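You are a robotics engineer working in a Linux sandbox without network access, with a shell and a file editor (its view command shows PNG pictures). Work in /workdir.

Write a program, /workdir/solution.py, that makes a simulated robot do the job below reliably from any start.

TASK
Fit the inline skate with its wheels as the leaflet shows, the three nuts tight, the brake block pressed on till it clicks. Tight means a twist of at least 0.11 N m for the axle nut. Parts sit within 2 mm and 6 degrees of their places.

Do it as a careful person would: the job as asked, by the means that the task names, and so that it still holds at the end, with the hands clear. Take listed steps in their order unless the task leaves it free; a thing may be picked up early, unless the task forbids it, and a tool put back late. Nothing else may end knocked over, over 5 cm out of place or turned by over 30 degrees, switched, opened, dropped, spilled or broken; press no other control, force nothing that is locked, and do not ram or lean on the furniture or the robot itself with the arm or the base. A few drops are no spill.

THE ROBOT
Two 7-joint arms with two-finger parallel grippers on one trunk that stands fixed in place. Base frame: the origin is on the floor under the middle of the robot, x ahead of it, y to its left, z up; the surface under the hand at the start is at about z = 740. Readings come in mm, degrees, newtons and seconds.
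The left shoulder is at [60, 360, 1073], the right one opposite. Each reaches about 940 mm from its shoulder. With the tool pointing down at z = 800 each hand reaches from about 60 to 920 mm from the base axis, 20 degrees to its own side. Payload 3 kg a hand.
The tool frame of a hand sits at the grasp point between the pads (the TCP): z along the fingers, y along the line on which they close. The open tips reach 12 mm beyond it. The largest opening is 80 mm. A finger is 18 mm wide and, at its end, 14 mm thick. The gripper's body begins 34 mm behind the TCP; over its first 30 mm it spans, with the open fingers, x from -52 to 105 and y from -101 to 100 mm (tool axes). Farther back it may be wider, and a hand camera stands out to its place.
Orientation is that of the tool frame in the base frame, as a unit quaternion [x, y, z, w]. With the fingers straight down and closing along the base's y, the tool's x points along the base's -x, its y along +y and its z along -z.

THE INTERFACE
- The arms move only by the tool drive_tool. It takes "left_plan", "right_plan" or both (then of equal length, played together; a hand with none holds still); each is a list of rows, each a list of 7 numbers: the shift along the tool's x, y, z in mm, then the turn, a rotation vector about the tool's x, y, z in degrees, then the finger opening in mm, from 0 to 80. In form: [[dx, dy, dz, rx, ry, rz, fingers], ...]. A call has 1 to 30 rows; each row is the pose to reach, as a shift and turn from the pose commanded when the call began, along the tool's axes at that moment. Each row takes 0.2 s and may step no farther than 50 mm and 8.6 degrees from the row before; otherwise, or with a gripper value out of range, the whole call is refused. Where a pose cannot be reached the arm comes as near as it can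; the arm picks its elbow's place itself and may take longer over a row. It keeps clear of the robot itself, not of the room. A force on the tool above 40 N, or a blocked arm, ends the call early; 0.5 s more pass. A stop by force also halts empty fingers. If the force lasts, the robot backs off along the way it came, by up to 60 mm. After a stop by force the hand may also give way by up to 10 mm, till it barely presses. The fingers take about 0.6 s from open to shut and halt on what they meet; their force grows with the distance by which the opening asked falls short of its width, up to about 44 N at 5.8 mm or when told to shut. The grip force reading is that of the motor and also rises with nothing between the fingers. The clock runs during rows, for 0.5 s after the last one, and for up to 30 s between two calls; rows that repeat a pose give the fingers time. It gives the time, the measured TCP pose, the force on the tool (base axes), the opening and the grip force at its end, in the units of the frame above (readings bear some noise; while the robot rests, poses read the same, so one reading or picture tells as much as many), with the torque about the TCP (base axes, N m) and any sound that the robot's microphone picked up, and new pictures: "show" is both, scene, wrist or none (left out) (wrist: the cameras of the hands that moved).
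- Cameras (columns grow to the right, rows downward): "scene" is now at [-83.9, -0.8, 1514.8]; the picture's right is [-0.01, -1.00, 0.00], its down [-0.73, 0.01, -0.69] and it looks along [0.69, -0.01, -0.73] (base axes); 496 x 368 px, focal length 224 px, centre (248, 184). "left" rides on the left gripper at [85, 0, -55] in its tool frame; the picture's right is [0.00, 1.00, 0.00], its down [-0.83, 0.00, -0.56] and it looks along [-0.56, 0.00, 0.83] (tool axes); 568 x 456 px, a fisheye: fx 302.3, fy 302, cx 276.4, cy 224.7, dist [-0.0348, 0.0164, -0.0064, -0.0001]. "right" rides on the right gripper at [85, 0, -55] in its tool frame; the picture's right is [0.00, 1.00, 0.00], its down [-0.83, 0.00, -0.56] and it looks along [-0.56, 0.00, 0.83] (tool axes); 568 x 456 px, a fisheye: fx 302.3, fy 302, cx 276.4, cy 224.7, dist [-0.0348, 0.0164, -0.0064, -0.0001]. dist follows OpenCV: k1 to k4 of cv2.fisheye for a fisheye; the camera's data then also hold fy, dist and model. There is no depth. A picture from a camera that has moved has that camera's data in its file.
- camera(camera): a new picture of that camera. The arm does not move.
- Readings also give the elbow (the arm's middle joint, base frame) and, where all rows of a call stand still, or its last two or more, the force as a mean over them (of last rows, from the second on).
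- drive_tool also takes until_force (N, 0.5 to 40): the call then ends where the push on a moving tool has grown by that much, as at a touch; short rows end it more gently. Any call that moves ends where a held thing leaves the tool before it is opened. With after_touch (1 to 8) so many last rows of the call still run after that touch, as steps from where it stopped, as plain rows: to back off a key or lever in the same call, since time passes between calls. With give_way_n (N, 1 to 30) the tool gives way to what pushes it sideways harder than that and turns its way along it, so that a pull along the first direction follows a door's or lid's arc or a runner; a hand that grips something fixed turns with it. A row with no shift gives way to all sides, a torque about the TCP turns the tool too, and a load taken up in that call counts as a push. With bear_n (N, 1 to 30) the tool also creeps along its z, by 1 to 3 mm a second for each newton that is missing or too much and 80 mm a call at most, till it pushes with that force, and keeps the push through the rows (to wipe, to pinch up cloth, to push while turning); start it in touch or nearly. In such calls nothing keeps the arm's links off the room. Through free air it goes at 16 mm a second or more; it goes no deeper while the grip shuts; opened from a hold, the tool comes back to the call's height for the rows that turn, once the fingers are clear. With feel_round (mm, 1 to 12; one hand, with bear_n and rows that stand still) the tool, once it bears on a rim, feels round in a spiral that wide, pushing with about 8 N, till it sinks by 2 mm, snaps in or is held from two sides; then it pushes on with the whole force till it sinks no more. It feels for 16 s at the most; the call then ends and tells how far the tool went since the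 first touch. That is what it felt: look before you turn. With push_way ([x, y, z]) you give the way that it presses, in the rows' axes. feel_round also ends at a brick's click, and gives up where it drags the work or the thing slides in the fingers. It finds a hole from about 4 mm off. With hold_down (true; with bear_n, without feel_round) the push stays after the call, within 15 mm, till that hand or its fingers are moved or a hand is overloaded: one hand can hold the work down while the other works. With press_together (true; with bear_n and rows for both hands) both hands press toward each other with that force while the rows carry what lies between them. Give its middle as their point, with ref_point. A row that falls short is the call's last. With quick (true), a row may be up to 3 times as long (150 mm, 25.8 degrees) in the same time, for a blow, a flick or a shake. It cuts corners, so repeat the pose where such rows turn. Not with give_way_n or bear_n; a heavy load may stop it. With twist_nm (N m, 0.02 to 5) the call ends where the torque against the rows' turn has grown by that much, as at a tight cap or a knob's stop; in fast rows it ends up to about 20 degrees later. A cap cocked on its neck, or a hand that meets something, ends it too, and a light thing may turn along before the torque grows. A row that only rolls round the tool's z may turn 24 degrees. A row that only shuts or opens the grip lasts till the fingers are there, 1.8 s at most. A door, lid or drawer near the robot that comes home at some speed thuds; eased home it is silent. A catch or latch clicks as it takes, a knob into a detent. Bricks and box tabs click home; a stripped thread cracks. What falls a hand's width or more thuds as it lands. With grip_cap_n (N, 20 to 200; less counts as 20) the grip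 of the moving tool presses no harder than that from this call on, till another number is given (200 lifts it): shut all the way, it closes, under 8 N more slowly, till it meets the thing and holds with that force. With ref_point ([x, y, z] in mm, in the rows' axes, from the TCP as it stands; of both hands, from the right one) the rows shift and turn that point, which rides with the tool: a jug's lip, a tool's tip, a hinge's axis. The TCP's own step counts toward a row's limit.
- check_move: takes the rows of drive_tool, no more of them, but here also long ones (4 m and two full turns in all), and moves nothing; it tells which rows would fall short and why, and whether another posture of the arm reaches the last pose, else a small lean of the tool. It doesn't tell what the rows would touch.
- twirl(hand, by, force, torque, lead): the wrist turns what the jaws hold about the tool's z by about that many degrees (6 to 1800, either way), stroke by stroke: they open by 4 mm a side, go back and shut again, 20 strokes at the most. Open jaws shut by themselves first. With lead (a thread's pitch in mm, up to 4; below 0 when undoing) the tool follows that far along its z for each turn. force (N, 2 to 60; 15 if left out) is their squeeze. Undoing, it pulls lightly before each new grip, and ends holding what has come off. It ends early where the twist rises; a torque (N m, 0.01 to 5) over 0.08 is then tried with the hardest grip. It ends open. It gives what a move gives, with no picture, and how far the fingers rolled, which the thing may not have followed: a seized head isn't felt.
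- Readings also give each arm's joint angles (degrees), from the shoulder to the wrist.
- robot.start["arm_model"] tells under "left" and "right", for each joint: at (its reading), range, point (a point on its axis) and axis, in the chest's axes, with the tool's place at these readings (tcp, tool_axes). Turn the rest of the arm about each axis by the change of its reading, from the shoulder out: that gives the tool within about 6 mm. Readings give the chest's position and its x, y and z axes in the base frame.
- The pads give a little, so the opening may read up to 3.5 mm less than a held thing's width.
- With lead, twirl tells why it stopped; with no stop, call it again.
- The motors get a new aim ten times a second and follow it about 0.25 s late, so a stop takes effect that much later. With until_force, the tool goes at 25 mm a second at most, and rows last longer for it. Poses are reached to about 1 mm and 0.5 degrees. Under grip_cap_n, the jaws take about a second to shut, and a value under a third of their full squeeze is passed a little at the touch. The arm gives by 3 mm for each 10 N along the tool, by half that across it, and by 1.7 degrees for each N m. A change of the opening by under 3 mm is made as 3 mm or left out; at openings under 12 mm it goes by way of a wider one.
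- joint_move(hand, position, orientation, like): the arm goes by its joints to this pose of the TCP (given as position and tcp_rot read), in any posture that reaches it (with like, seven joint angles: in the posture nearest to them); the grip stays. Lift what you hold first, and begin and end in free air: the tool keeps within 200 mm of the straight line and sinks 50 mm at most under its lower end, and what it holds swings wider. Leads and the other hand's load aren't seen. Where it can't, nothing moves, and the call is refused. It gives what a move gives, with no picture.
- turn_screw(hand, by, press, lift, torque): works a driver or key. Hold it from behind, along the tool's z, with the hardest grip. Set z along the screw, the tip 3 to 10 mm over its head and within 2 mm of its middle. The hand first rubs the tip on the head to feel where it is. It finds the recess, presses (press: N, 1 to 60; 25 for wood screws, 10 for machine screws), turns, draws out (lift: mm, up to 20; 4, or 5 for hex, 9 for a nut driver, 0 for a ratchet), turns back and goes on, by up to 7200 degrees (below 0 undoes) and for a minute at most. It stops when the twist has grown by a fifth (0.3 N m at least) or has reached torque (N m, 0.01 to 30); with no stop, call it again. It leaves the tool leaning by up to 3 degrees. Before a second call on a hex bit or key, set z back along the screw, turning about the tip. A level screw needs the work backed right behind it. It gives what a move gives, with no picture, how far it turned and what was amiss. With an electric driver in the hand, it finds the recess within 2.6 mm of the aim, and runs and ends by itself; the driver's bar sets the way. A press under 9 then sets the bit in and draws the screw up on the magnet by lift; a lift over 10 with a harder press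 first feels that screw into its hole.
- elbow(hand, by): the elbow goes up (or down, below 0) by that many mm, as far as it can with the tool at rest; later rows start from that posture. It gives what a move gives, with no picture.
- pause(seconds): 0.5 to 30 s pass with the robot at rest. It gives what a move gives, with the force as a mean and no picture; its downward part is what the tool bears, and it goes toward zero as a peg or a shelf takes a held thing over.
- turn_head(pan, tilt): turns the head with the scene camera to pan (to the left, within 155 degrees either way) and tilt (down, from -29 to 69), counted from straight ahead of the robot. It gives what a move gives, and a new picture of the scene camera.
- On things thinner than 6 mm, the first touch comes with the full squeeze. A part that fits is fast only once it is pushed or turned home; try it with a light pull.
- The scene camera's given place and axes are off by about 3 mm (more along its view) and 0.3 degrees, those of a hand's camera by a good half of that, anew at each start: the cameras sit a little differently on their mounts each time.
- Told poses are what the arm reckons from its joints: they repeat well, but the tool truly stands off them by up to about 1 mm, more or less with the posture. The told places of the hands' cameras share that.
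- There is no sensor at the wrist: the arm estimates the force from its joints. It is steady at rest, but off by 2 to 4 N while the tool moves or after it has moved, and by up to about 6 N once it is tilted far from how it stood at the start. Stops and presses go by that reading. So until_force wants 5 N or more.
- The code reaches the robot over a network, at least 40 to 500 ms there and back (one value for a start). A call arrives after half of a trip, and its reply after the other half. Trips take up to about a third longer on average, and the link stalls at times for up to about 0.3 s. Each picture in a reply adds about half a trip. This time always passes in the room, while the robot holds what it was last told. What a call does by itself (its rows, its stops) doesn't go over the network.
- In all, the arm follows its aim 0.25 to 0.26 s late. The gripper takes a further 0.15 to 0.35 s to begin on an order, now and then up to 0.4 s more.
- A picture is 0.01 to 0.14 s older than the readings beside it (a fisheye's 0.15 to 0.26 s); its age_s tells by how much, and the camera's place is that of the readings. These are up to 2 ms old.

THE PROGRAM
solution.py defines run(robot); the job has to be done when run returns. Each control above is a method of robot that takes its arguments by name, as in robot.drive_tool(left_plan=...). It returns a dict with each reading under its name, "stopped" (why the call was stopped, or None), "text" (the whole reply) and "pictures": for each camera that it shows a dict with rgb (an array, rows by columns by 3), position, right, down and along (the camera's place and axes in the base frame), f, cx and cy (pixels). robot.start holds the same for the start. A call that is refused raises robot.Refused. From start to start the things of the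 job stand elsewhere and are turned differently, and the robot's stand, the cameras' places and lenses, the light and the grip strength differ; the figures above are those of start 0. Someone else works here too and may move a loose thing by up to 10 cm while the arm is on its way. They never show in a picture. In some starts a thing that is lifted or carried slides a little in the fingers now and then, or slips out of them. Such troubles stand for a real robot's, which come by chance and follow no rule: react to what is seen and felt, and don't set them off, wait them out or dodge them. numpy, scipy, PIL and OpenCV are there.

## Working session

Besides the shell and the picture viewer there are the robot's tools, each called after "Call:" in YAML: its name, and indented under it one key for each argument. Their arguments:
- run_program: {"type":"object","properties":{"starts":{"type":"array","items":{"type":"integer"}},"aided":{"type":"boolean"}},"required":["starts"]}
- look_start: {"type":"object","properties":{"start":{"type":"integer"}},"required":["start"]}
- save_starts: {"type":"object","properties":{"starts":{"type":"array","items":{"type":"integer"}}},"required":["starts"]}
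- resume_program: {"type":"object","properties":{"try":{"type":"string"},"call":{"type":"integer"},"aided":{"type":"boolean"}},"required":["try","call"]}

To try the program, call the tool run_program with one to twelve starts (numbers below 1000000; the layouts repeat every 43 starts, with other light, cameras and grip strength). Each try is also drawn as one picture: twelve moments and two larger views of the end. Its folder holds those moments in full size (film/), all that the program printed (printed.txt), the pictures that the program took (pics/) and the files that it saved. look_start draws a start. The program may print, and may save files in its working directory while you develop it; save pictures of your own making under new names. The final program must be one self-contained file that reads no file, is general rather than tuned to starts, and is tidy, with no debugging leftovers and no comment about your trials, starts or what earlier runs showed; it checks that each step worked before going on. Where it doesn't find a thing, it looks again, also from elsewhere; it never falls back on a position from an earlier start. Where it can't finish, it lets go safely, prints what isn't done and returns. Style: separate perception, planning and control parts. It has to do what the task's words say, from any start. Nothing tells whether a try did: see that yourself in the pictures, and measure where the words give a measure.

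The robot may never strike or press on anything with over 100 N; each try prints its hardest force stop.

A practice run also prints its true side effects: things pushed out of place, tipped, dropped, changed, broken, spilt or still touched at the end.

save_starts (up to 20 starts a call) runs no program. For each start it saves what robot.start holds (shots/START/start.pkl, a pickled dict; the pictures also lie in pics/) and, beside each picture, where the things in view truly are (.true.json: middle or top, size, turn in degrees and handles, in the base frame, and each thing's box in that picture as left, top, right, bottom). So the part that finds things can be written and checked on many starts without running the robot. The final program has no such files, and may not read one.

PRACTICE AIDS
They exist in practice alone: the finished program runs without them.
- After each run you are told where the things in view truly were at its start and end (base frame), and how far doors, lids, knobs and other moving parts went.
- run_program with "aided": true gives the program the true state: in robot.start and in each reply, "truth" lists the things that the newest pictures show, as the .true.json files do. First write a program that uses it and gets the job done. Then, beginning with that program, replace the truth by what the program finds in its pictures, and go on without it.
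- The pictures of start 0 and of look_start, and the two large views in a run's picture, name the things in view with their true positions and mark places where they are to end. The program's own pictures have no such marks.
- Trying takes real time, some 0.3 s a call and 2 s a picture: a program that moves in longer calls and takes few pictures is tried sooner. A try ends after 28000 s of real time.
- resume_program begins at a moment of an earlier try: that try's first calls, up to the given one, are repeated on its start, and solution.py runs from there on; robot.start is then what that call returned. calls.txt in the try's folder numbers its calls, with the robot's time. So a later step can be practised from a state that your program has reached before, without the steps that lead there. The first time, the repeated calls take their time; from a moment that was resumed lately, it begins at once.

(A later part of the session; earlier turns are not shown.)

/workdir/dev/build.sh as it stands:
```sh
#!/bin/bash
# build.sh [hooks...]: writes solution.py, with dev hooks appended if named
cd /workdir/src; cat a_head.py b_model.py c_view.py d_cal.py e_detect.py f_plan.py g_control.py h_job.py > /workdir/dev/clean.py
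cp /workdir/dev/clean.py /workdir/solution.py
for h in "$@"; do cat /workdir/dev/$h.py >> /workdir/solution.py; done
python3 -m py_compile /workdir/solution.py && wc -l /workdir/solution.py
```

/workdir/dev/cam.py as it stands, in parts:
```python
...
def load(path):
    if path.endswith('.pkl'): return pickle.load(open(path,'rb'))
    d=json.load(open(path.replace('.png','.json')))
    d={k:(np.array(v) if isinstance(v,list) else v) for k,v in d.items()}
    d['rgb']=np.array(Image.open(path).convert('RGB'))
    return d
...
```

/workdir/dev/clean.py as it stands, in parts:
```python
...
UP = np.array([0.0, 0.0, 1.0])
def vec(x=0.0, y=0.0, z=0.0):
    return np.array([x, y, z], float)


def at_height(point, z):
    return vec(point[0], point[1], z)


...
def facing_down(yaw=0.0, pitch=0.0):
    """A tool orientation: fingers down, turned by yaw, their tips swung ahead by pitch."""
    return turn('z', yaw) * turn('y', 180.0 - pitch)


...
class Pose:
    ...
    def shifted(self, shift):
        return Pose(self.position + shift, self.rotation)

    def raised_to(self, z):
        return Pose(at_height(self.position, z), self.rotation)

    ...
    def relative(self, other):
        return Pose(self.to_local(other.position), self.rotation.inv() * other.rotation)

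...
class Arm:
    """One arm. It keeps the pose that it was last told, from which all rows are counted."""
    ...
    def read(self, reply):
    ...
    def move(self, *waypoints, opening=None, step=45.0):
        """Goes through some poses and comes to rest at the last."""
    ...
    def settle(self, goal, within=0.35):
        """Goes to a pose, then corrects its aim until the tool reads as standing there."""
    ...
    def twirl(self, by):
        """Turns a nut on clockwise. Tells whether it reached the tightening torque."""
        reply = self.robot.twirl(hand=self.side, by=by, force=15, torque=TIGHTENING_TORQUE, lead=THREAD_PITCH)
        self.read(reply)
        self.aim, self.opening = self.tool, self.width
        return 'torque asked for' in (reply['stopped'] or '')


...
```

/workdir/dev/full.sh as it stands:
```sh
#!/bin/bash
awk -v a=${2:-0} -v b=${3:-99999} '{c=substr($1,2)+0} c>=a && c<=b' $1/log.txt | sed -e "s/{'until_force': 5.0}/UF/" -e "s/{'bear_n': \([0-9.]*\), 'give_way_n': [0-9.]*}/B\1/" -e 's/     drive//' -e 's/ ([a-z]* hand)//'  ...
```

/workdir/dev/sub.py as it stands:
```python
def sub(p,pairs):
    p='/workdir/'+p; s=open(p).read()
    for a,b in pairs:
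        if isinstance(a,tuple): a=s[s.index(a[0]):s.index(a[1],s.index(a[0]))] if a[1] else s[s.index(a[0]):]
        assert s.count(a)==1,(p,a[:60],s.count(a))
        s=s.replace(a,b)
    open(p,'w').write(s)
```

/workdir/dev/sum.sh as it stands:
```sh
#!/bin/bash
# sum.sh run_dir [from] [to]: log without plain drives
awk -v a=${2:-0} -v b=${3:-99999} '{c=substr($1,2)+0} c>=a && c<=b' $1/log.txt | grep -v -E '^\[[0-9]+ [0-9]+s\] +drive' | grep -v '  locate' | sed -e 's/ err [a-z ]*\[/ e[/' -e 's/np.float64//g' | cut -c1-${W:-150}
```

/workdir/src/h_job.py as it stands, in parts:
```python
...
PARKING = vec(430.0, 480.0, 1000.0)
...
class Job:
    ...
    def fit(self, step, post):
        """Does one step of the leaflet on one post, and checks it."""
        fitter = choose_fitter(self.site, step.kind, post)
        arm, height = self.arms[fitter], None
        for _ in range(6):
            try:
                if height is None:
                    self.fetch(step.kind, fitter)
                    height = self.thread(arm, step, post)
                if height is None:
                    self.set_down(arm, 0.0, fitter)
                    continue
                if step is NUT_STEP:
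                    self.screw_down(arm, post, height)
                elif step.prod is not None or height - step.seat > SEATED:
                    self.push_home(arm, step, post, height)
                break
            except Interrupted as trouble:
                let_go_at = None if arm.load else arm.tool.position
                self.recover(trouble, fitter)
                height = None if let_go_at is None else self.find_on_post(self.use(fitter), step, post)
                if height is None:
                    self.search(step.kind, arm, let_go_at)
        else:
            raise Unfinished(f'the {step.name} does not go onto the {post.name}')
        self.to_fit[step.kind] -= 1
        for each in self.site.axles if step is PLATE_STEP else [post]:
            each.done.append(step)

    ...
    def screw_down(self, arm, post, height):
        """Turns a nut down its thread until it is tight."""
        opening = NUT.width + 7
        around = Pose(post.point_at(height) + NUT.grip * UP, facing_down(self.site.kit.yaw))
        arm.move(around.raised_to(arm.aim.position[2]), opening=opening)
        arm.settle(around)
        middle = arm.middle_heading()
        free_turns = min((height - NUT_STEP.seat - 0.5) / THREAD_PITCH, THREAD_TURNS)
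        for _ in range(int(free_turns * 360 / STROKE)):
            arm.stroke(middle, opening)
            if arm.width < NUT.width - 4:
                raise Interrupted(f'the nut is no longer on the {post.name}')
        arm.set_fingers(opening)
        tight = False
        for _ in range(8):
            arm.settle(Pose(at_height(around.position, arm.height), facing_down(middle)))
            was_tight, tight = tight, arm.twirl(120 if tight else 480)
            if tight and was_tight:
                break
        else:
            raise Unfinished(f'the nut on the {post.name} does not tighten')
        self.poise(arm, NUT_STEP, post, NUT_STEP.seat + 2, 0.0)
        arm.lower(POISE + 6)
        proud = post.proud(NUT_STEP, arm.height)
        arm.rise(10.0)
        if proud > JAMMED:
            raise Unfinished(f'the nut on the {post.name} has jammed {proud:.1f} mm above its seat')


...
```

```bash
cd /workdir; for s in 86 89 90 96 101 91 94; do echo == $s; grep -E "twirl|rolled|try_on nut|proud nut" runs/025_start$s/log.txt | sed -e "s/{'by': \([0-9]*\).*'lead': 1.0}/\1/" -e 's/the twist at the wrist rose to the torque asked for/TORQUE/' -e 's/ F \[[^]]*\]//' -e 's/ t[0-9.]* w/ w/' -e 's/     twirl//' | paste -sd' ' | sed -e 's/\[[0-9]* [0-9]*s\]   rolled/ rolled/g' -e 's/ \(\[[0-9]* [0-9]*s\]\)/\n\1/g' | cut -c1-150; done
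```

```text
== 86
[498 765s] try_on nut ok=True height 1.7 (seat -4.7) 
[517 862s] r 0 480 [596.4  -1.5 838.2] h43.1 w 33.8 TORQUE   rolled 256.0 4 [([597.0, -1.0, 829.0], -98.0)] 
[522 884s] r 0 120 [596.8  -1.  838.2] h-38.1 w 33.1    rolled 120.0 3 [([597.0, -1.0, 829.0], -98.0)] 
[525 932s] r 0 480 [596.5  -0.1 838.7] h68.9 w 33.1 TORQUE   rolled 191.0 6 [([596.0, 0.0, 829.0], -98.0)] 
[528 951s] r 0 120 [596.2  -0.2 838.5] h-37.3 w 33.1    rolled 120.0 3 [([597.0, 0.0, 829.0], -98.0)] 
[531 967s] r 0 480 [596.6  -1.8 838.4] h79.3 w 32.8 TORQUE   rolled 2.0 2 [([597.0, 0.0, 829.0], -98.0)] 
[534 981s] r 0 120 [596.5  -1.6 838.3] h79.9 w 32.8 TORQUE   rolled 2.0 2 [([597.0, 0.0, 829.0], -98.0)] 
[539 988s] proud nut 0.9 
[562 1018s] try_on nut ok=True height 1.9 (seat -4.7) 
[580 1115s] r 0 480 [596.6 -81.1 838.4] h27.7 w 33.8 TORQUE   rolled 256.0 4 [([596.0, -81.0, 829.0], 67.0)] 
[585 1137s] r 0 120 [596.3 -81.4 838.2] h-53.6 w 33.1    rolled 120.0 3 [([596.0, -81.0, 829.0], 66.0)] 
[589 1178s] r 0 480 [596.5 -81.5 837.9] h28.2 w 33.8 TORQUE   rolled 213.0 5 [([596.0, -81.0, 829.0], 67.0)] 
[596 1204s] r 0 120 [597.  -82.7 838.2] h-54.6 w 33.5    rolled 120.0 3 [([596.0, -81.0, 829.0], 66.0)] 
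[600 1246s] r 0 480 [596.  -81.2 838. ] h28.1 w 33.8 TORQUE   rolled 213.0 5 [([596.0, -81.0, 829.0], 66.0)] 
[604 1267s] r 0 120 [596.2 -80.9 837.7] h-53.9 w 33.5    rolled 120.0 3 [([596.0, -81.0, 829.0], 66.0)] 
[607 1332s] r 0 480 [597.4 -81.5 837.7] h125.3 w 33.5    rolled 480.0 7 [([596.0, -81.0, 829.0], 66.0)] 
[611 1372s] r 0 480 [595.9 -81.1 837.7] h27.0 w 33.8 TORQUE   rolled 219.0 5 [([596.0, -81.0, 829.0], 66.0)] 
== 89
[626 1003s] try_on nut ok=False height 9.9 (seat -4.7) 
[637 1016s] try_on nut ok=False height 10.8 (seat -4.7) 
[641 1022s] try_on nut ok=True height 5.4 (seat -4.7) 
[658 1117s] r 0 480 [696.5 -50.8 842.2] h29.0 w 33.6 TORQUE   rolled 271.0 4 [([697.0, -51.0, 829.0], 67.0)] 
[661 1137s] r 0 120 [696.6 -50.  842.7] h-43.8 w 33.6    rolled 120.0 3 [([696.0, -50.0, 829.0], 67.0)] 
[668 1183s] r 0 480 [696.7 -49.7 842. ] h65.3 w 33.6 TORQUE   rolled 241.0 5 [([696.0, -50.0, 829.0], 67.0)] 
[671 1203s] r 0 120 [697.5 -50.8 841.8] h-43.9 w 33.6    rolled 120.0 3 [([697.0, -50.0, 829.0], 67.0)] 
[674 1243s] r 0 480 [696.3 -50.8 842. ] h65.0 w 33.6 TORQUE   rolled 240.0 5 [([696.0, -50.0, 829.0], 67.0)] 
[680 1266s] r 0 120 [696.7 -50.5 841.9] h-44.3 w 33.6    rolled 120.0 3 [([697.0, -50.0, 829.0], 67.0)] 
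[687 1312s] r 0 480 [696.9 -50.5 842. ] h64.1 w 33.8 TORQUE   rolled 241.0 5 [([697.0, -50.0, 829.0], 67.0)] 
[692 1342s] r 0 120 [697.3 -50.2 842. ] h-77.7 w 33.6    rolled 120.0 4 [([697.0, -50.0, 829.0], 67.0)] 
== 90
[756 1099s] try_on nut ok=True height 4.6 (seat -4.7) 
[775 1204s] r 0 480 [596.2 -50.5 844.2] h60.7 w 33.8 TORQUE   rolled 235.0 5 [([596.0, -50.0, 829.0], -104.0)] 
[781 1227s] r 0 120 [597.  -50.1 844. ] h-45.5 w 33.0    rolled 120.0 3 [([597.0, -50.0, 829.0], -104.0)] 
[785 1288s] r 0 480 [596.8 -50.1 843.7] h143.4 w 32.5 TORQUE   rolled 272.0 7 [([597.0, -50.0, 829.0], -105.0)] 
[788 1308s] r 0 120 [595.8 -49.6 844. ] h-46.3 w 33.0    rolled 120.0 3 [([597.0, -50.0, 829.0], -105.0)] 
[792 1357s] r 0 480 [596.5 -50.3 844.1] h-46.4 w 33.0    rolled 480.0 5 [([597.0, -50.0, 829.0], -105.0)] 
[796 1399s] r 0 480 [596.3 -50.7 843.8] h40.9 w 33.1 TORQUE   rolled 195.0 5 [([596.0, -50.0, 829.0], -103.0)] 
[800 1419s] r 0 120 [596.7 -50.6 843.5] h-45.3 w 33.0    rolled 120.0 3 [([597.0, -50.0, 829.0], -105.0)] 
[803 1494s] r 0 480 [596.6 -50.9 843.6] h60.9 w 33.0    rolled 478.0 9 [([597.0, -50.0, 829.0], -105.0)] 
== 96
[629 1111s] try_on nut ok=True height 1.1 (seat -4.7) 
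[646 1210s] r 0 480 [ 696.3 -101.1  838.8] h43.4 w 32.7 TORQUE   rolled 256.0 4 [([696.0, -100.0, 829.0], -169.0)] 
[649 1233s] r 0 120 [ 696.5 -101.   839. ] h-52.2 w 33.1    rolled 120.0 4 [([696.0, -100.0, 829.0], -169.0)] 
[656 1290s] r 0 480 [695.3 -99.7 839.7] h-51.2 w 33.1    rolled 480.0 6 [([696.0, -100.0, 829.0], -169.0)] 
[662 1317s] r 0 480 [ 697.3 -101.5  839.6] h-29.0 w 33.8 TORQUE   rolled 92.0 3 [([696.0, -100.0, 829.0], -169.0)] 
[669 1347s] r 0 120 [ 696.3 -100.9  840. ] h-53.2 w 33.1    rolled 120.0 4 [([696.0, -100.0, 829.0], -169.0)] 
[672 1404s] r 0 480 [ 695.7 -100.4  841.6] h-30.5 w 33.8 TORQUE   rolled 281.0 7 [([696.0, -100.0, 829.0], -169.0)] 
[676 1430s] r 0 120 [ 696.7 -101.5  842.4] h-50.9 w 33.1    rolled 120.0 4 [([696.0, -100.0, 829.0], -169.0)] 
[679 1482s] r 0 480 [ 696.8 -101.2  844.1] h-51.3 w 32.9    rolled 480.0 6 [([697.0, -100.0, 829.0], -169.0)] 
== 101
[549 841s] try_on nut ok=True height 1.6 (seat -4.7) 
[566 944s] r 0 480 [646.8 -49.6 838. ] h53.2 w 33.5 TORQUE   rolled 256.0 5 [([646.0, -50.0, 829.0], -126.0)] 
[569 962s] r 0 120 [646.8 -49.9 838. ] h51.3 w 33.7 TORQUE   rolled 52.0 2 [([647.0, -50.0, 829.0], -126.0)] 
[575 969s] proud nut 1.2 
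[597 998s] try_on nut ok=True height 1.8 (seat -4.7) 
[612 1100s] r 0 480 [ 646.  -129.3  838.9] h28.5 w 33.5 TORQUE   rolled 256.0 5 [([646.0, -130.0, 829.0], 101.0)] 
[615 1119s] r 0 120 [ 646.3 -129.4  839.2] h-55.9 w 33.3    rolled 120.0 3 [([646.0, -130.0, 829.0], 101.0)] 
[619 1161s] r 0 480 [ 646.3 -129.4  839.3] h-19.1 w 33.2 TORQUE   rolled 262.0 5 [([646.0, -130.0, 829.0], 101.0)] 
[626 1186s] r 0 120 [ 647.2 -130.7  839.3] h-55.1 w 33.3    rolled 120.0 3 [([646.0, -130.0, 829.0], 101.0)] 
[629 1231s] r 0 480 [ 646.2 -128.3  839.4] h-55.5 w 33.3    rolled 480.0 5 [([646.0, -130.0, 829.0], 101.0)] 
[636 1300s] r 0 480 [ 646.2 -130.2  837.8] h66.5 w 32.6    rolled 479.0 7 [([646.0, -130.0, 829.0], 101.0)] 
[642 1316s] r 0 480 [ 646.1 -129.9  837.9] h62.5 w 32.6 TORQUE   rolled 2.0 2 [([646.0, -130.0, 829.0], 101.0)] 
[645 1335s] r 0 120 [ 645.7 -128.8  837.7] h-55.5 w 33.3    rolled 120.0 3 [([646.0, -130.0, 829.0], 101.0)] 
== 91
[509 849s] try_on nut ok=True height 2.3 (seat -4.7) 
[524 943s] r 0 480 [697.7  -1.2 839.7] h43.1 w 32.7 TORQUE   rolled 261.0 4 [([697.0, -1.0, 829.0], 45.0)] 
[531 961s] r 0 120 [697.   -0.6 839.6] h-43.5 w 33.4    rolled 120.0 2 [([696.0, -1.0, 829.0], 45.0)] 
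[536 1000s] r 0 480 [697.4  -1.1 839. ] h6.7 w 33.8 TORQUE   rolled 283.0 4 [([697.0, -1.0, 829.0], 45.0)] 
[542 1018s] r 0 120 [698.   -0.2 838.6] h-43.2 w 33.4    rolled 120.0 2 [([697.0, 0.0, 829.0], 45.0)] 
[546 1041s] r 0 480 [698.2  -1.5 838.5] h-29.0 w 33.8 TORQUE   rolled 85.0 3 [([697.0, -1.0, 829.0], 45.0)] 
[552 1060s] r 0 120 [696.8  -0.5 838.8] h-43.3 w 33.4    rolled 120.0 2 [([697.0, -1.0, 829.0], 45.0)] 
[559 1100s] r 0 480 [696.8  -0.7 838.9] h79.0 w 32.7 TORQUE   rolled 229.0 4 [([696.0, -1.0, 829.0], 45.0)] 
[563 1120s] r 0 120 [697.5  -1.3 838.7] h-30.4 w 32.7 TORQUE   rolled 92.0 3 [([696.0, -1.0, 829.0], 45.0)] 
[569 1128s] proud nut 1.0 
[601 1176s] try_on nut ok=True height 1.7 (seat -4.7) 
[615 1270s] r 0 480 [696.5 -81.3 839.3] h13.4 w 33.8 TORQUE   rolled 287.0 4 [([696.0, -81.0, 829.0], -54.0)] 
[622 1292s] r 0 120 [696.6 -81.3 839.4] h51.4 w 33.8 TORQUE   rolled 17.0 2 [([696.0, -80.0, 829.0], -54.0)] 
[627 1299s] proud nut 1.1 
[646 1328s] try_on nut ok=True height 1.9 (seat -4.7) 
[663 1426s] r 0 480 [697.5  77.5 839.9] h54.3 w 32.7 TORQUE   rolled 252.0 4 [([697.0, 79.0, 829.0], 94.0)] 
[667 1447s] r 0 120 [698.5  78.  839.9] h-42.7 w 33.8    rolled 120.0 3 [([697.0, 79.0, 829.0], 94.0)] 
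[674 1485s] r 0 480 [698.3  78.5 840.5] h93.6 w 34.6 TORQUE   rolled 166.0 4 [([697.0, 79.0, 829.0], 95.0)] 
[679 1508s] r 0 120 [698.3  78.8 840.9] h-41.8 w 34.2    rolled 120.0 3 [([697.0, 79.0, 829.0], 94.0)] 
[684 1553s] r 0 480 [697.7  78.6 839.4] h56.1 w 33.8 TORQUE   rolled 239.0 5 [([697.0, 79.0, 829.0], 94.0)] 
[687 1571s] r 0 120 [698.6  78.9 839.2] h19.2 w 33.8 TORQUE   rolled 57.0 2 [([697.0, 79.0, 829.0], 94.0)] 
[692 1577s] proud nut 1.2 
== 94
[508 873s] try_on nut ok=True height 1.5 (seat -4.7) 
[524 968s] r 0 480 [ 597.2 -100.8  839.6] h31.0 w 33.9 TORQUE   rolled 256.0 4 [([597.0, -101.0, 829.0], -36.0)] 
[530 988s] r 0 120 [ 597.1 -100.5  839.3] h69.5 w 33.6 TORQUE   rolled 2.0 2 [([597.0, -100.0, 829.0], -36.0)] 
[535 995s] proud nut 1.3 
[554 1025s] try_on nut ok=True height 1.7 (seat -4.7) 
[571 1127s] r 0 480 [ 597.2 -180.4  839.2] h69.0 w 33.0 TORQUE   rolled 234.0 5 [([597.0, -180.0, 829.0], 85.0)] 
[575 1148s] r 0 120 [ 596.7 -180.7  839.2] h-55.7 w 34.2    rolled 120.0 3 [([596.0, -180.0, 829.0], 81.0)] 
[578 1166s] r 0 480 [ 597.  -180.9  838.7] h44.3 w 33.6 TORQUE   rolled 18.0 2 [([597.0, -181.0, 829.0], 81.0)] 
[582 1182s] r 0 120 [ 596.8 -180.6  839. ] h43.7 w 33.6 TORQUE   rolled 17.0 2 [([596.0, -180.0, 829.0], 81.0)] 
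[587 1189s] proud nut 1.2 
[626 1249s] try_on nut ok=True height 1.8 (seat -4.7) 
[641 1345s] r 0 480 [598.2 -20.7 839.4] h23.9 w 33.6 TORQUE   rolled 286.0 4 [([597.0, -21.0, 829.0], 97.0)] 
[644 1366s] r 0 120 [597.1 -20.3 839.8] h-51.4 w 33.9    rolled 120.0 3 [([597.0, -21.0, 829.0], 98.0)] 
[647 1409s] r 0 480 [597.1 -20.  839.3] h60.5 w 33.6 TORQUE   rolled 240.0 5 [([596.0, -20.0, 829.0], 98.0)] 
[650 1429s] r 0 120 [597.6 -19.9 838.4] h-51.7 w 33.9    rolled 120.0 3 [([597.0, -20.0, 829.0], 97.0)] 
[655 1450s] r 0 480 [598.1 -20.2 838.6] h21.3 w 33.6 TORQUE   rolled 49.0 2 [([597.0, -20.0, 829.0], 97.0)] 
[658 1471s] r 0 120 [597.6 -20.  838.4] h-51.4 w 33.9    rolled 120.0 3 [([598.0, -20.0, 829.0], 97.0)] 
[661 1490s] r 0 480 [597.1 -20.6 838.3] h21.9 w 33.9 TORQUE   rolled 46.0 2 [([598.0, -20.0, 829.0], 97.0)] 
[664 1508s] r 0 120 [597.7 -20.3 837.8] h22.6 w 33.6 TORQUE   rolled 46.0 2 [([598.0, -20.0, 829.0], 97.0)] 
[669 1514s] proud nut 0.8 
```

```bash
cd /workdir; dev/full.sh runs/025_start93 | tail -12 | cut -c1-170; echo; dev/full.sh runs/025_start100 | tail -12 | cut -c1-170; echo;  dev/sum.sh runs/025_start88 | tail -16 | cut -c1-150
```

```text
[590 1036s] ===== washer heel axle real 38 min
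[591 1038s] r 2  [ 745.6 -130.6  855.3] h0.0 t0.3 w 22.7 F [ 2. -2.  0.]  
[592 1043s] r 14  [ 430.  -481.   999.3] h0.0 t0.3 w 80.0 F [ 0.  0. -1.]  
[593 1046s] l 14  [824.5 238.5 821.3] h44.8 t0.3 w 32.3 F [3. 0. 0.]  
[595 1049s] l 4  [823.4 177.7 803.3] h44.7 t0.3 w 32.3 F [ 1. -0.  0.]  
[596 1049s] recognise washer views 2 [180.7 214.9  12.9] tilt 0.0 sup 0.75 n 72 err axle washer [0.6 0.2 0.2] tilt 0 
[597 1052s] l 2  [823.3 177.6 833.3] h44.7 t0.3 w 32.3 F [ 3. -1.  1.]  
[598 1055s] l 16  [824.8 177.9 833.4] h-22.3 t0.0 w 32.3 F [ 3. -1.  0.]  
[599 1057s] l 4  [824.8 179.3 817.9] h-29.8 t0.4 w 32.3 F [ 2.  1. -0.]  
[599 1057s] PRINT Stopped, as row 1 steps farther than a row can; nothing moved.
[600 1060s] l 14  [ 429.3  478.6 1001.5] h0.0 t0.1 w 79.6 F [2. 0. 1.]  
[600 1060s] PRINT Not done: washer on the heel axle, nut on the middle axle, nut on the toe axle, nut on the heel axle, brake block on the brake stud.

[321 574s] l 10  [605.6 -56.7 866.9] h-0.1 t0.0 w 20.7 F [-1.  0.  1.]  
[323 576s] l 5  [604.8 -56.5 867.7] h-0.2 t0.2 w 20.7 F [-1.  0.  2.]  
[324 576s] measure_post middle axle views 2 reach 4 sup 0.56 tip [102.  -10.9  80.4] 
[325 578s] l 4  [604.7 -56.5 867.7] h-0.2 t0.2 w 20.7 F [-0.  0.  2.]  
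[325 578s] PRINT Stopped, as row 1 steps farther than a row can; nothing moved.
[325 578s] plan_set_down [ 15.4 150.   13.1] h-0 t0 
[326 580s] l 6  [509.5  10.3 774. ] h-0.2 t0.4 w 20.7 F [-1.  1.  2.]  
[327 583s] l 8 UF [510.   10.4 765.5] h-0.2 t0.4 w 20.7 F [-1.  2.  1.] row 7: TOUCH 
[328 584s] l 2  [510.   10.4 765.5] h0.3 t0.4 w 29.7 F [-1.  2.  1.]  
[329 586s] l 2  [510.1   9.7 792.5] h0.3 t0.3 w 29.7 F [-1.  1. -0.]  
[330 589s] l 14  [ 428.7  480.1 1001.4] h0.1 t0.3 w 80.1 F [-1. -0.  1.]  
[330 589s] PRINT Not done: upper bearing on the middle axle, upper bearing on the toe axle, upper bearing on the heel axle, plate on the middle axle, washer on the middle

[397 719s] measure_post middle axle views 2 reach 4 sup 0.47 tip [102.9  -8.6  81.6] 
[397 719s] measure_post toe axle views 2 reach 4 sup 0.53 tip [102.9 -88.4  81.6] 
[397 719s] measure_post heel axle views 2 reach 4 sup 0.47 tip [102.4  71.4  81.1] 
[397 719s] check_load views 3 load [25.38  0.19  9.28] tilt 0.7 yaw -0.4 w 31.2 e[-0.6  0.7  0.2] tilt 0 
[402 729s] try_on plate ok=True height -17.5 (seat -16.5) 
[403 730s] ===== washer middle axle real 27 min
[409 744s] recognise washer views 2 [179.9 279.9  10.7] tilt 0.0 sup 0.62 n 72 e[ 0.1 -1.3 -1. ] tilt 0 
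[419 759s] check_load views 1 load [-0.73 -0.19  9.28] tilt 0.0 yaw -0.2 w 16.7 e[ 0.2 -1.2 -0.7] tilt 0 
[419 759s] pick washer left ok=True h-0 t0 open 32 exact True rel 0 cost 0.2 
[423 764s] measure_post middle axle views 2 reach 4 sup 0.00 tip [102.9  -8.6  81.6] 
[425 766s] measure_post middle axle views 3 reach 8 sup 0.00 tip [102.9  -8.6  81.6] 
[427 767s] measure_post middle axle views 4 reach 12 sup 0.00 tip [102.9  -8.6  81.6] 
[427 767s] measure_post middle axle views 4 reach 25 sup 0.00 tip [102.9  -8.6  81.6] 
[427 767s] PRINT Stopped, as the middle axle is not to be seen.
[427 767s] plan_set_down [214.3 230.2  12. ] h-0 t0 
[432 779s] PRINT Not done: washer on the middle axle, washer on the toe axle, washer on the heel axle, nut on the middle axle, nut on the toe axle, nu
```

```bash
cd /workdir; dev/full.sh runs/025_start100 300 325 | cut -c1-170; echo;  dev/full.sh runs/025_start88 418 428 | cut -c1-150; ls runs/025_start100/pics | tail -3; cat runs/025_start100/pics/$(ls runs/025_start100/pics | grep json | tail -1) | cut -c1-600
```

```text
[300 534s] r 3  [596.4 -70.2 852.5] h-0.1 t0.4 w 58.2 F [ 1. -1. -1.]  
[301 536s] r 3  [596.2 -70.1 853.3] h0.1 t0.3 w 58.2 F [ 2. -1. -2.]  
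[302 539s] r 13 UF [595.4 -70.3 808.3] h0.2 t0.3 w 58.2 F [ 2. -1. -2.] row 13: TOUCH 
[302 539s] try_on wheel ok=True height -30.8 (seat -31.3) 
[303 541s] r 2  [595.4 -70.3 808.3] h0.2 t0.3 w 65.1 F [ 1. -1. -1.]  
[304 542s] r 2  [595.3 -70.5 830.6] h0.2 t0.3 w 65.1 F [ 2.  0. -1.]  
[305 544s] r 3  [595.3 -70.3 830.7] h0.2 t0.3 w 24.3 F [ 2.  0. -1.]  
[306 545s] r 2  [595.3 -70.4 830.7] h0.2 t0.3 w 24.3 F [ 2.  0. -1.]  
[307 549s] r 22 {'until_force': 30.0} [596.3 -70.9 826.3] h0.1 t0.1 w 24.3 F [-1. -2.  1.] row 14: TOUCH 
[307 549s] proud wheel 0.9 
[308 550s] r 2  [596.4 -70.3 830.9] h0.2 t0.3 w 24.3 F [ 1. -1. -1.]  
[308 550s] ===== upper bearing middle axle real 20 min
[309 553s] r 2  [596.4 -70.5 854.6] h0.1 t0.3 w 24.3 F [ 1. -1. -1.]  
[310 557s] r 14  [ 431.9 -480.9  998.9] h0.3 t0.2 w 79.5 F [ 1. -1. -3.]  
[311 560s] l 10  [600.1 250.1 822. ] h-0.2 t0.2 w 36.3 F [-2.  1. -0.]  
[313 562s] l 4  [555.1 205.1 803.3] h-0.2 t0.2 w 36.3 F [-2.  1.  0.]  
[314 562s] recognise bearing views 2 [ 59.4 344.7  11.3] tilt 0.0 sup 0.86 n 107 err wheel bearing [-0.5 -0.4  1. ] tilt 0 
[315 565s] l 3  [554.3 205.  787.2] h-0.2 t0.2 w 36.3 F [-1.  2. -1.]  
[316 566s] l 2  [554.3 204.9 787.2] h-0.2 t0.2 w 36.3 F [-1.  2. -1.]  
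[317 568s] l 4 UF [555.  205.4 773.5] h-0.2 t0.2 w 36.3 F [-1.  0.  1.]  
[318 570s] l 2  [555.  205.3 773.5] h-0.2 t0.2 w 20.7 F [-1.  0.  1.]  
[319 572s] l 5  [554.8 205.3 812.9] h-0.2 t0.2 w 20.7 F [-2. -0. -2.]  
[320 572s]   locate reach 2.5 [ 59.3 345.4  50.7] tilt 0.0 sup 0.74 n 57 err wheel bearing [-0.7  0.3  0.4] tilt 0 moved [0.1 0.  0. ]
[320 572s] check_load views 1 load [0.43 0.02 9.52] tilt 0.0 yaw -0.1 w 20.7 err wheel bearing [-0.7  0.3  0.4] tilt 0 
[320 572s] pick bearing left ok=True h-0 t0 open 36 exact True rel 0 cost 0.1 
[321 574s] l 10  [605.6 -56.7 866.9] h-0.1 t0.0 w 20.7 F [-1.  0.  1.]  
[323 576s] l 5  [604.8 -56.5 867.7] h-0.2 t0.2 w 20.7 F [-1.  0.  2.]  
[324 576s] measure_post middle axle views 2 reach 4 sup 0.56 tip [102.  -10.9  80.4] 
[325 578s] l 4  [604.7 -56.5 867.7] h-0.2 t0.2 w 20.7 F [-0.  0.  2.]  
[325 578s] PRINT Stopped, as row 1 steps farther than a row can; nothing moved.
[325 578s] plan_set_down [ 15.4 150.   13.1] h-0 t0 

[418 759s] l 5  [725.5 139.  813.6] h-0.2 t0.3 w 16.7 F [0. 1. 1.]  
[419 759s]   locate reach 2.5 [181. 280.  51.] tilt 0.0 sup 0.77 n 30 err axle washer [ 0.2 -1.2 -0.7] tilt 0 moved [ 0.4 -0.2  0. ]
[419 759s] check_load views 1 load [-0.73 -0.19  9.28] tilt 0.0 yaw -0.2 w 16.7 err axle washer [ 0.2 -1.2 -0.7] tilt 0 
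[419 759s] pick washer left ok=True h-0 t0 open 32 exact True rel 0 cost 0.2 
[420 762s] l 10  [692.6   1.  876.5] h-0.2 t0.2 w 16.7 F [0. 1. 1.]  
[422 764s] l 7  [692.7   1.2 876.6] h-0.2 t0.3 w 16.7 F [0. 1. 1.]  
[423 764s] measure_post middle axle views 2 reach 4 sup 0.00 tip [102.9  -8.6  81.6] 
[424 766s] l 6  [692.7   1.2 876.7] h-0.2 t0.3 w 16.7 F [0. 1. 1.]  
[425 766s] measure_post middle axle views 3 reach 8 sup 0.00 tip [102.9  -8.6  81.6] 
[426 767s] l 6  [692.5   0.2 876.7] h-0.2 t0.3 w 16.7 F [0. 0. 1.]  
[427 767s] measure_post middle axle views 4 reach 12 sup 0.00 tip [102.9  -8.6  81.6] 
[427 767s] measure_post middle axle views 4 reach 25 sup 0.00 tip [102.9  -8.6  81.6] 
[427 767s] PRINT Stopped, as the middle axle is not to be seen.
[427 767s] plan_set_down [214.3 230.2  12. ] h-0 t0 
[428 770s] l 6  [759.4  89.7 773.6] h-0.2 t0.2 w 16.7 F [0. 1. 1.]  
366_left.png
368_left.json
368_left.png
{"position": [520.4, -54.6, 921.9], "right": [0.0045, 1.0, -0.0006], "down": [0.8264, -0.0033, 0.5632], "along": [0.5632, -0.003, -0.8264], "f": 302.3, "cx": 276.4, "cy": 224.7, "fy": 302.0, "dist": [-0.0348, 0.0164, -0.0064, -0.0001], "model": "fisheye", "age_s": 0.229}
```

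```bash
cd /workdir; ls runs/025_start100/film runs/025_start88/film; head -5 runs/025_start100/calls.txt;  dev/full.sh runs/025_start100 | grep -E "^\[[0-9]+ [0-9]+s\] l " | awk '{gsub(/[\[\]]/," "); print $1,$5,$6,$7,$8,$9}' | awk '$3<-100 || $4<-100' | sed -n '1p;5p;10p;20p;30p'; dev/full.sh runs/025_start88 400 408 | cut -c1-130
```

```text
runs/025_start100/film:
00_0s.png
01_31s.png
02_62s.png
03_96s.png
04_120s.png
05_157s.png
06_197s.png
07_248s.png
08_310s.png
09_404s.png
10_500s.png
11_589s.png

runs/025_start88/film:
00_0s.png
01_30s.png
02_78s.png
03_101s.png
04_139s.png
05_177s.png
06_250s.png
07_314s.png
08_392s.png
09_487s.png
10_673s.png
11_779s.png
1 2.1 s drive_tool
2 4.2 s drive_tool
3 4.5 s camera
4 8.0 s drive_tool
5 11.2 s drive_tool
52 617.2 -111.2 879.9 h-0.2 t0.1
58 UF 596.2 -150.6 826.8 h-0.1
63 596.2 -149.7 838. h-0.3 t0.2
142 594.7 -151.1 851.6 h0.0 t0.0
[400 725s] r 3  [ 645.6 -124.4  848.8] h90.4 t7.1 w 31.2 F [2. 1. 2.]  
[401 726s] r 3  [ 646.2 -124.4  849.6] h89.8 t7.0 w 31.2 F [3. 1. 2.]  
[402 729s] r 9 UF [ 645.4 -124.   826.7] h89.8 t7.0 w 31.2 F [1. 1. 5.]  
[402 729s] try_on plate ok=True height -17.5 (seat -16.5) 
[403 730s] r 2  [ 645.4 -123.9  825.9] h89.8 t6.9 w 37.2 F [1. 1. 2.]  
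[403 730s] ===== washer middle axle real 27 min
[404 734s] r 3  [ 645.1 -123.5  874.1] h89.8 t7.1 w 36.9 F [0. 1. 2.]  
[405 738s] r 16  [ 429.2 -478.5 1001.5] h-0.5 t0.4 w 79.8 F [-1.  1.  1.]  
[406 742s] l 13  [769.7 183.3 820.7] h0.0 t0.3 w 32.3 F [ 0. -1.  1.]  
[408 744s] l 4  [724.7 138.1 802.4] h0.0 t0.3 w 32.3 F [ 0. -0.  1.]  
```

View /workdir/runs/025_start100/film.png

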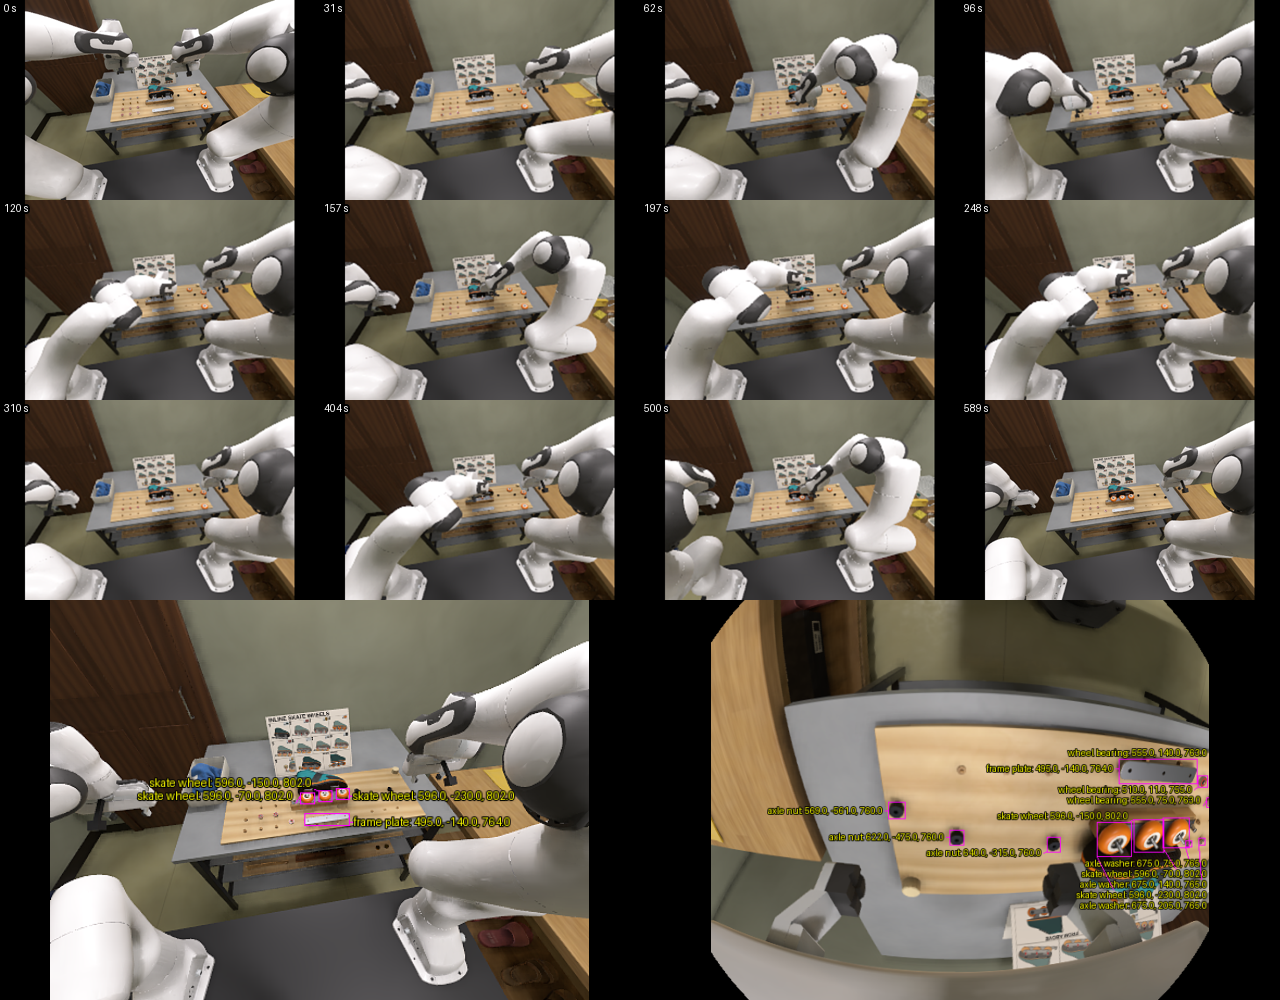

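```bash
cd /workdir; cat > /tmp/e4.py <<'E'
exec(open('dev/sub.py').read())
sub('src/h_job.py',[("""        tight = False
        for _ in range(8):
            arm.settle(Pose(at_height(around.position, arm.height), facing_down(middle)))
            was_tight, tight = tight, arm.twirl(120 if tight else 480)
            if tight and was_tight:
                break
""","""        for _ in range(6):
            arm.settle(Pose(at_height(around.position, arm.height), facing_down(middle)))
            if arm.twirl(480):
                break
""")])
E
python3 /tmp/e4.py; cat > dev/diagA.py <<'E'

np.set_printoptions(suppress=True, precision=1, linewidth=220)
def run(robot):
    class P:
        start = robot.start
        def __getattr__(s, n):
            def g(**k):
                r = getattr(robot, n)(**k); s.last = r; return r
            return g
    p = P(); p.last = robot.start
    def show(tag):
        r = p.last
        print(tag, 't', r['t'], np.array(r['left_position']), np.array(r['left_joint angles']), np.array(r['left_elbow']), (r['stopped'] or '')[:100] if 'stopped' in r else '')
    show('start'); print('right', robot.start['right_joint angles'], robot.start['right_elbow'])
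    a = Arm(p, 'left'); a.opening = 0.0
    a.move(a.aim.raised_to(880)); show('up')
    goal = Pose(vec(616, -188, 880), facing_down(0))
    step = a.aim.relative(goal)
    print(robot.check_move(left_plan=[[*step.position.tolist(), 0, 0, 0, 0]])['text'][:700])
    a.move(goal); show('stuck?'); print(p.last['text'][:200])
    r = p.elbow(hand='left', by=300); show('elbow'); print(r['text'][:500]); a.read(r); a.aim = a.tool
    a.move(goal); show('goal')
    r = p.elbow(hand='left', by=300); show('elbow'); a.read(r); a.aim = a.tool
    home = Pose(vec(555, 205, 880), facing_down(0))
    for i in range(3):
        a.move(home); show('home')
        a.move(home.shifted(vec(45, 45, -58)), home.shifted(-100 * UP), home); show('home2')
        a.move(goal); show('goal')
    r = p.elbow(hand='left', by=300); show('elbow'); a.read(r); a.aim = a.tool
    a.move(Pose(PARKING, facing_down())); show('park')
    r = p.elbow(hand='left', by=300); show('elbow'); a.read(r); a.aim = a.tool
    r = p.joint_move(hand='left', position=PARKING.tolist(), orientation=[0, 1, 0, 0], like=[18, -20, 0, 140, 0, 60, 18]); show('jm'); print(r['text'][:300])
E
dev/build.sh diagA; python3 - <<'E'
import pickle
s=pickle.load(open('/workdir/shots/0/start.pkl','rb'))
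m=s['arm_model']['left']
print(m if not isinstance(m,dict) else {k:(v if k!='joints' else '') for k,v in m.items()})
for j in m['joints']: print(j)
E
```

```text
1565 /workdir/solution.py
{'at': [8.21, -22.87, 4.06, 133.59, 1.67, 69.29, 11.34], 'range': [[-164.0, 164.0], [-99.0, 99.0], [-164.0, 164.0], [6.0, 174.0], [-164.0, 164.0], [-33.0, 179.0], [-209.0, 119.0]], 'point': [[60.0, 360.0, 0.0], [60.0, 360.0, 0.0], [-61.5, 377.5, 291.2], [12.7, 360.9, 323.1], [392.9, 282.1, 264.1], [392.9, 282.1, 264.1], [479.0, 264.8, 157.0]], 'axis': [[0.0, 0.0, -1.0], [0.1429, 0.9897, 0.0], [0.3846, -0.0555, -0.9214], [0.2071, 0.9779, 0.0275], [-0.9167, 0.1841, 0.3546], [0.1971, 0.9804, 0.0003], [0.0009, -0.0005, 1.0]], 'slides': [False, False, False, False, False, False, False], 'tcp': [479.0, 264.8, 57.0], 'tool_axes': [[-1.0, 0.0004, 0.0009], [0.0004, 1.0, 0.0005], [-0.0009, 0.0005, -1.0]]}Traceback (most recent call last):
  File "<stdin>", line 5, in <module>
KeyError: 'joints'
```

Call:
resume_program:
  try: "025_start100"
  call: 320
  aided: true

```text
start 100: the program ran to its end; ended at 609 s after 19 calls; force stops 0; side effects: skate bearing is still touched; picture: runs/026_start100/film.png
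truly, at the start (base frame, mm): wheel bearing middle [495.0, 75.0, 763.0], turned -90.0 degrees; wheel bearing middle [555.0, 75.0, 763.0], turned -90.0 degrees; bearing spacer middle [615.0, 75.0, 765.0], turned -90.0 degrees; skate wheel middle [465.0, -502.0, 764.0], turned -11.0 degrees; axle washer middle [675.0, 75.0, 765.0], turned -90.0 degrees; wheel bearing middle [495.0, 140.0, 763.0], turned -90.0 degrees; wheel bearing middle [555.0, 140.0, 763.0], turned -90.0 degrees; bearing spacer middle [615.0, 140.0, 765.0], turned -90.0 degrees; skate wheel middle [698.0, -448.0, 764.0], turned -34.0 degrees; axle washer middle [675.0, 140.0, 765.0], turned -90.0 degrees; wheel bearing middle [495.0, 205.0, 763.0], turned -90.0 degrees; wheel bearing middle [555.0, 205.0, 763.0], turned -90.0 degrees; bearing spacer middle [615.0, 205.0, 765.0], turned -90.0 degrees; skate wheel middle [634.0, -569.0, 764.0], turned -164.0 degrees; axle washer middle [675.0, 205.0, 765.0], turned -90.0 degrees; frame plate middle [495.0, -140.0, 764.0], turned -90.0 degrees
truly, at the end (base frame, mm): wheel bearing middle [555.0, 75.0, 763.0], turned -90.0 degrees; skate wheel middle [596.0, -150.0, 802.0], turned -11.0 degrees; axle washer middle [675.0, 75.0, 765.0], turned -90.0 degrees; wheel bearing middle [555.0, 140.0, 763.0], turned -90.0 degrees; skate wheel middle [596.0, -70.0, 802.0], turned -34.0 degrees; axle washer middle [675.0, 140.0, 765.0], turned -90.0 degrees; wheel bearing middle [430.0, 480.0, 988.0], turned -71.0 degrees; skate wheel middle [596.0, -230.0, 802.0], turned -164.0 degrees; axle washer middle [675.0, 205.0, 765.0], turned -90.0 degrees; frame plate middle [495.0, -140.0, 764.0], turned -90.0 degrees; axle nut middle [640.0, -315.0, 760.0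], turned 56.0 degrees; axle nut middle [569.0, -561.0, 760.0], turned -161.0 degrees; axle nut middle [622.0, -475.0, 760.0], turned 55.0 degrees; brake block middle [750.0, -558.0, 764.0], turned 78.0 degrees; blue football shirt middle [816.0, 400.0, 782.0], its own corners (two of the hem, then the upper outer ends) [[752.0, 407.0, 746.0], [831.0, 424.0, 745.0], [844.0, 326.0, 770.0], [761.0, 451.0, 745.0]], the middle of its top edge [909.0, 340.0, 746.0], 15% lying open
[-0.18, -0.44, -0.15]
left_grip_width: 20.7
left_grasp_force: 34.1
lef
elbow t 577.2 [597.3 -60.  879.7] [163.6 -86.2 -91.6  90.2 -86.2  88.4  74.1] [ 386.   369.9 1092. ] 
t: 577.2
left_position: [597.3, -60.0, 879.7]
left_tcp_rot: [-0.004, 1.0, 0.0, 0.0]
left_ft_force: [-2.7, 0.4, 0.1]
left_torque: [-0.13, -0.42, -0.17]
left_grip_width: 20.7
left_grasp_force: 33.8
left_joint angles: [163.6, -86.2, -91.6, 90.2, -86.2, 88.4, 74.1]
left_elbow: [386.0, 369.9, 1092.0]
left hand out of reach, approached as far as the arm can: row 1
right_position: [431.9, -480.6, 999.2]
right_tcp_rot: [-0.003, 1.0, 0.0, 0.003]
right_ft_force: [2.0, -2.0, -0.7]
right_torque: [0.23, 0.21
goal t 578.2 [597.4 -60.  879.7] [163.6 -86.2 -91.6  90.2 -86.2  88.5  74.1] [ 386.   369.9 1092. ] 
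elbow t 579.4 [597.4 -59.9 879.7] [163.6 -86.2 -91.6  90.2 -86.2  88.5  74.1] [ 386.   369.9 1092. ] 
home t 581.6 [556.5 205.3 880.2] [118.5 -81.8 -91.  126.7 -84.   84.4  64.7] [ 282.1  596.1 1117.2] 
home2 t 584.0 [555.8 204.5 880.7] [118.6 -78.1 -92.2 126.8 -81.7  81.3  64.4] [ 281.   593.1 1135.1] 
goal t 586.4 [596.4 -61.2 880. ] [163.8 -87.7 -90.2  90.2 -87.8  89.9  73.8] [ 386.   369.  1085.2] 
home t 588.7 [554.4 204.7 879.6] [118.4 -79.9 -91.7 127.1 -83.   82.7  64.8] [ 280.   594.9 1125.9] 
home2 t 591.1 [554.8 205.2 880.1] [118.4 -76.4 -92.9 127.1 -80.7  79.7  64.3] [ 279.  592. 1143.] 
goal t 593.5 [596.4 -60.9 879.9] [163.8 -84.3 -93.1  90.3 -84.4  87.   73.6] [ 385.1  369.  1100.1] 
home t 595.9 [553.6 205.1 879.4] [118.  -79.8 -91.8 127.3 -82.7  82.2  64.8] [ 278.8  596.  1126. ] 
home2 t 598.4 [553.9 204.5 879.5] [118.3 -76.1 -93.  127.4 -80.4  79.   64.4] [ 278.   592.3 1145. ] 
goal t 600.7 [597.2 -61.8 880.1] [163.7 -86.2 -91.6  90.1 -86.1  88.2  73.8] [ 386.   369.1 1092.1] 
elbow t 601.8 [597.3 -61.6 880.1] [163.7 -86.2 -91.6  90.1 -86.1  88.2  73.8] [ 386.   369.1 1092.1] 
park t 605.4 [ 427.3  480.1 1000.2] [ 63.1 -80.1 -69.  147.  -67.1  92.7  32.4] [ -10.   668.1 1156. ] 
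elbow t 608.1 [ 427.8  479.7 1000.1] [  3.6 -24.3 -22.1 153.4 -11.6  49.8  -9.1] [   2.   394.8 1391.9] 
jm t 609.1 [ 429.8  480.5 1000. ] [  5.3 -24.1 -23.7 153.  -12.4  49.8  -8.4] [   3.1  398.9 1392. ] 
t: 609.1
left_position: [429.8, 480.5, 1000.0]
left_tcp_rot: [0.0, 1.0, 0.0, 0.001]
left_ft_force: [-2.8, 1.3, 0.5]
left_torque: [-0.21, -0.37, -0.1]
left_grip_width: 20.1
left_grasp_force: 34.4
left_joint angles: [5.3, -24.1, -23.7, 153.0, -12.4, 49.8, -8.4]
left_elbow: [3.1, 398.9, 1392.0]
right_p
```

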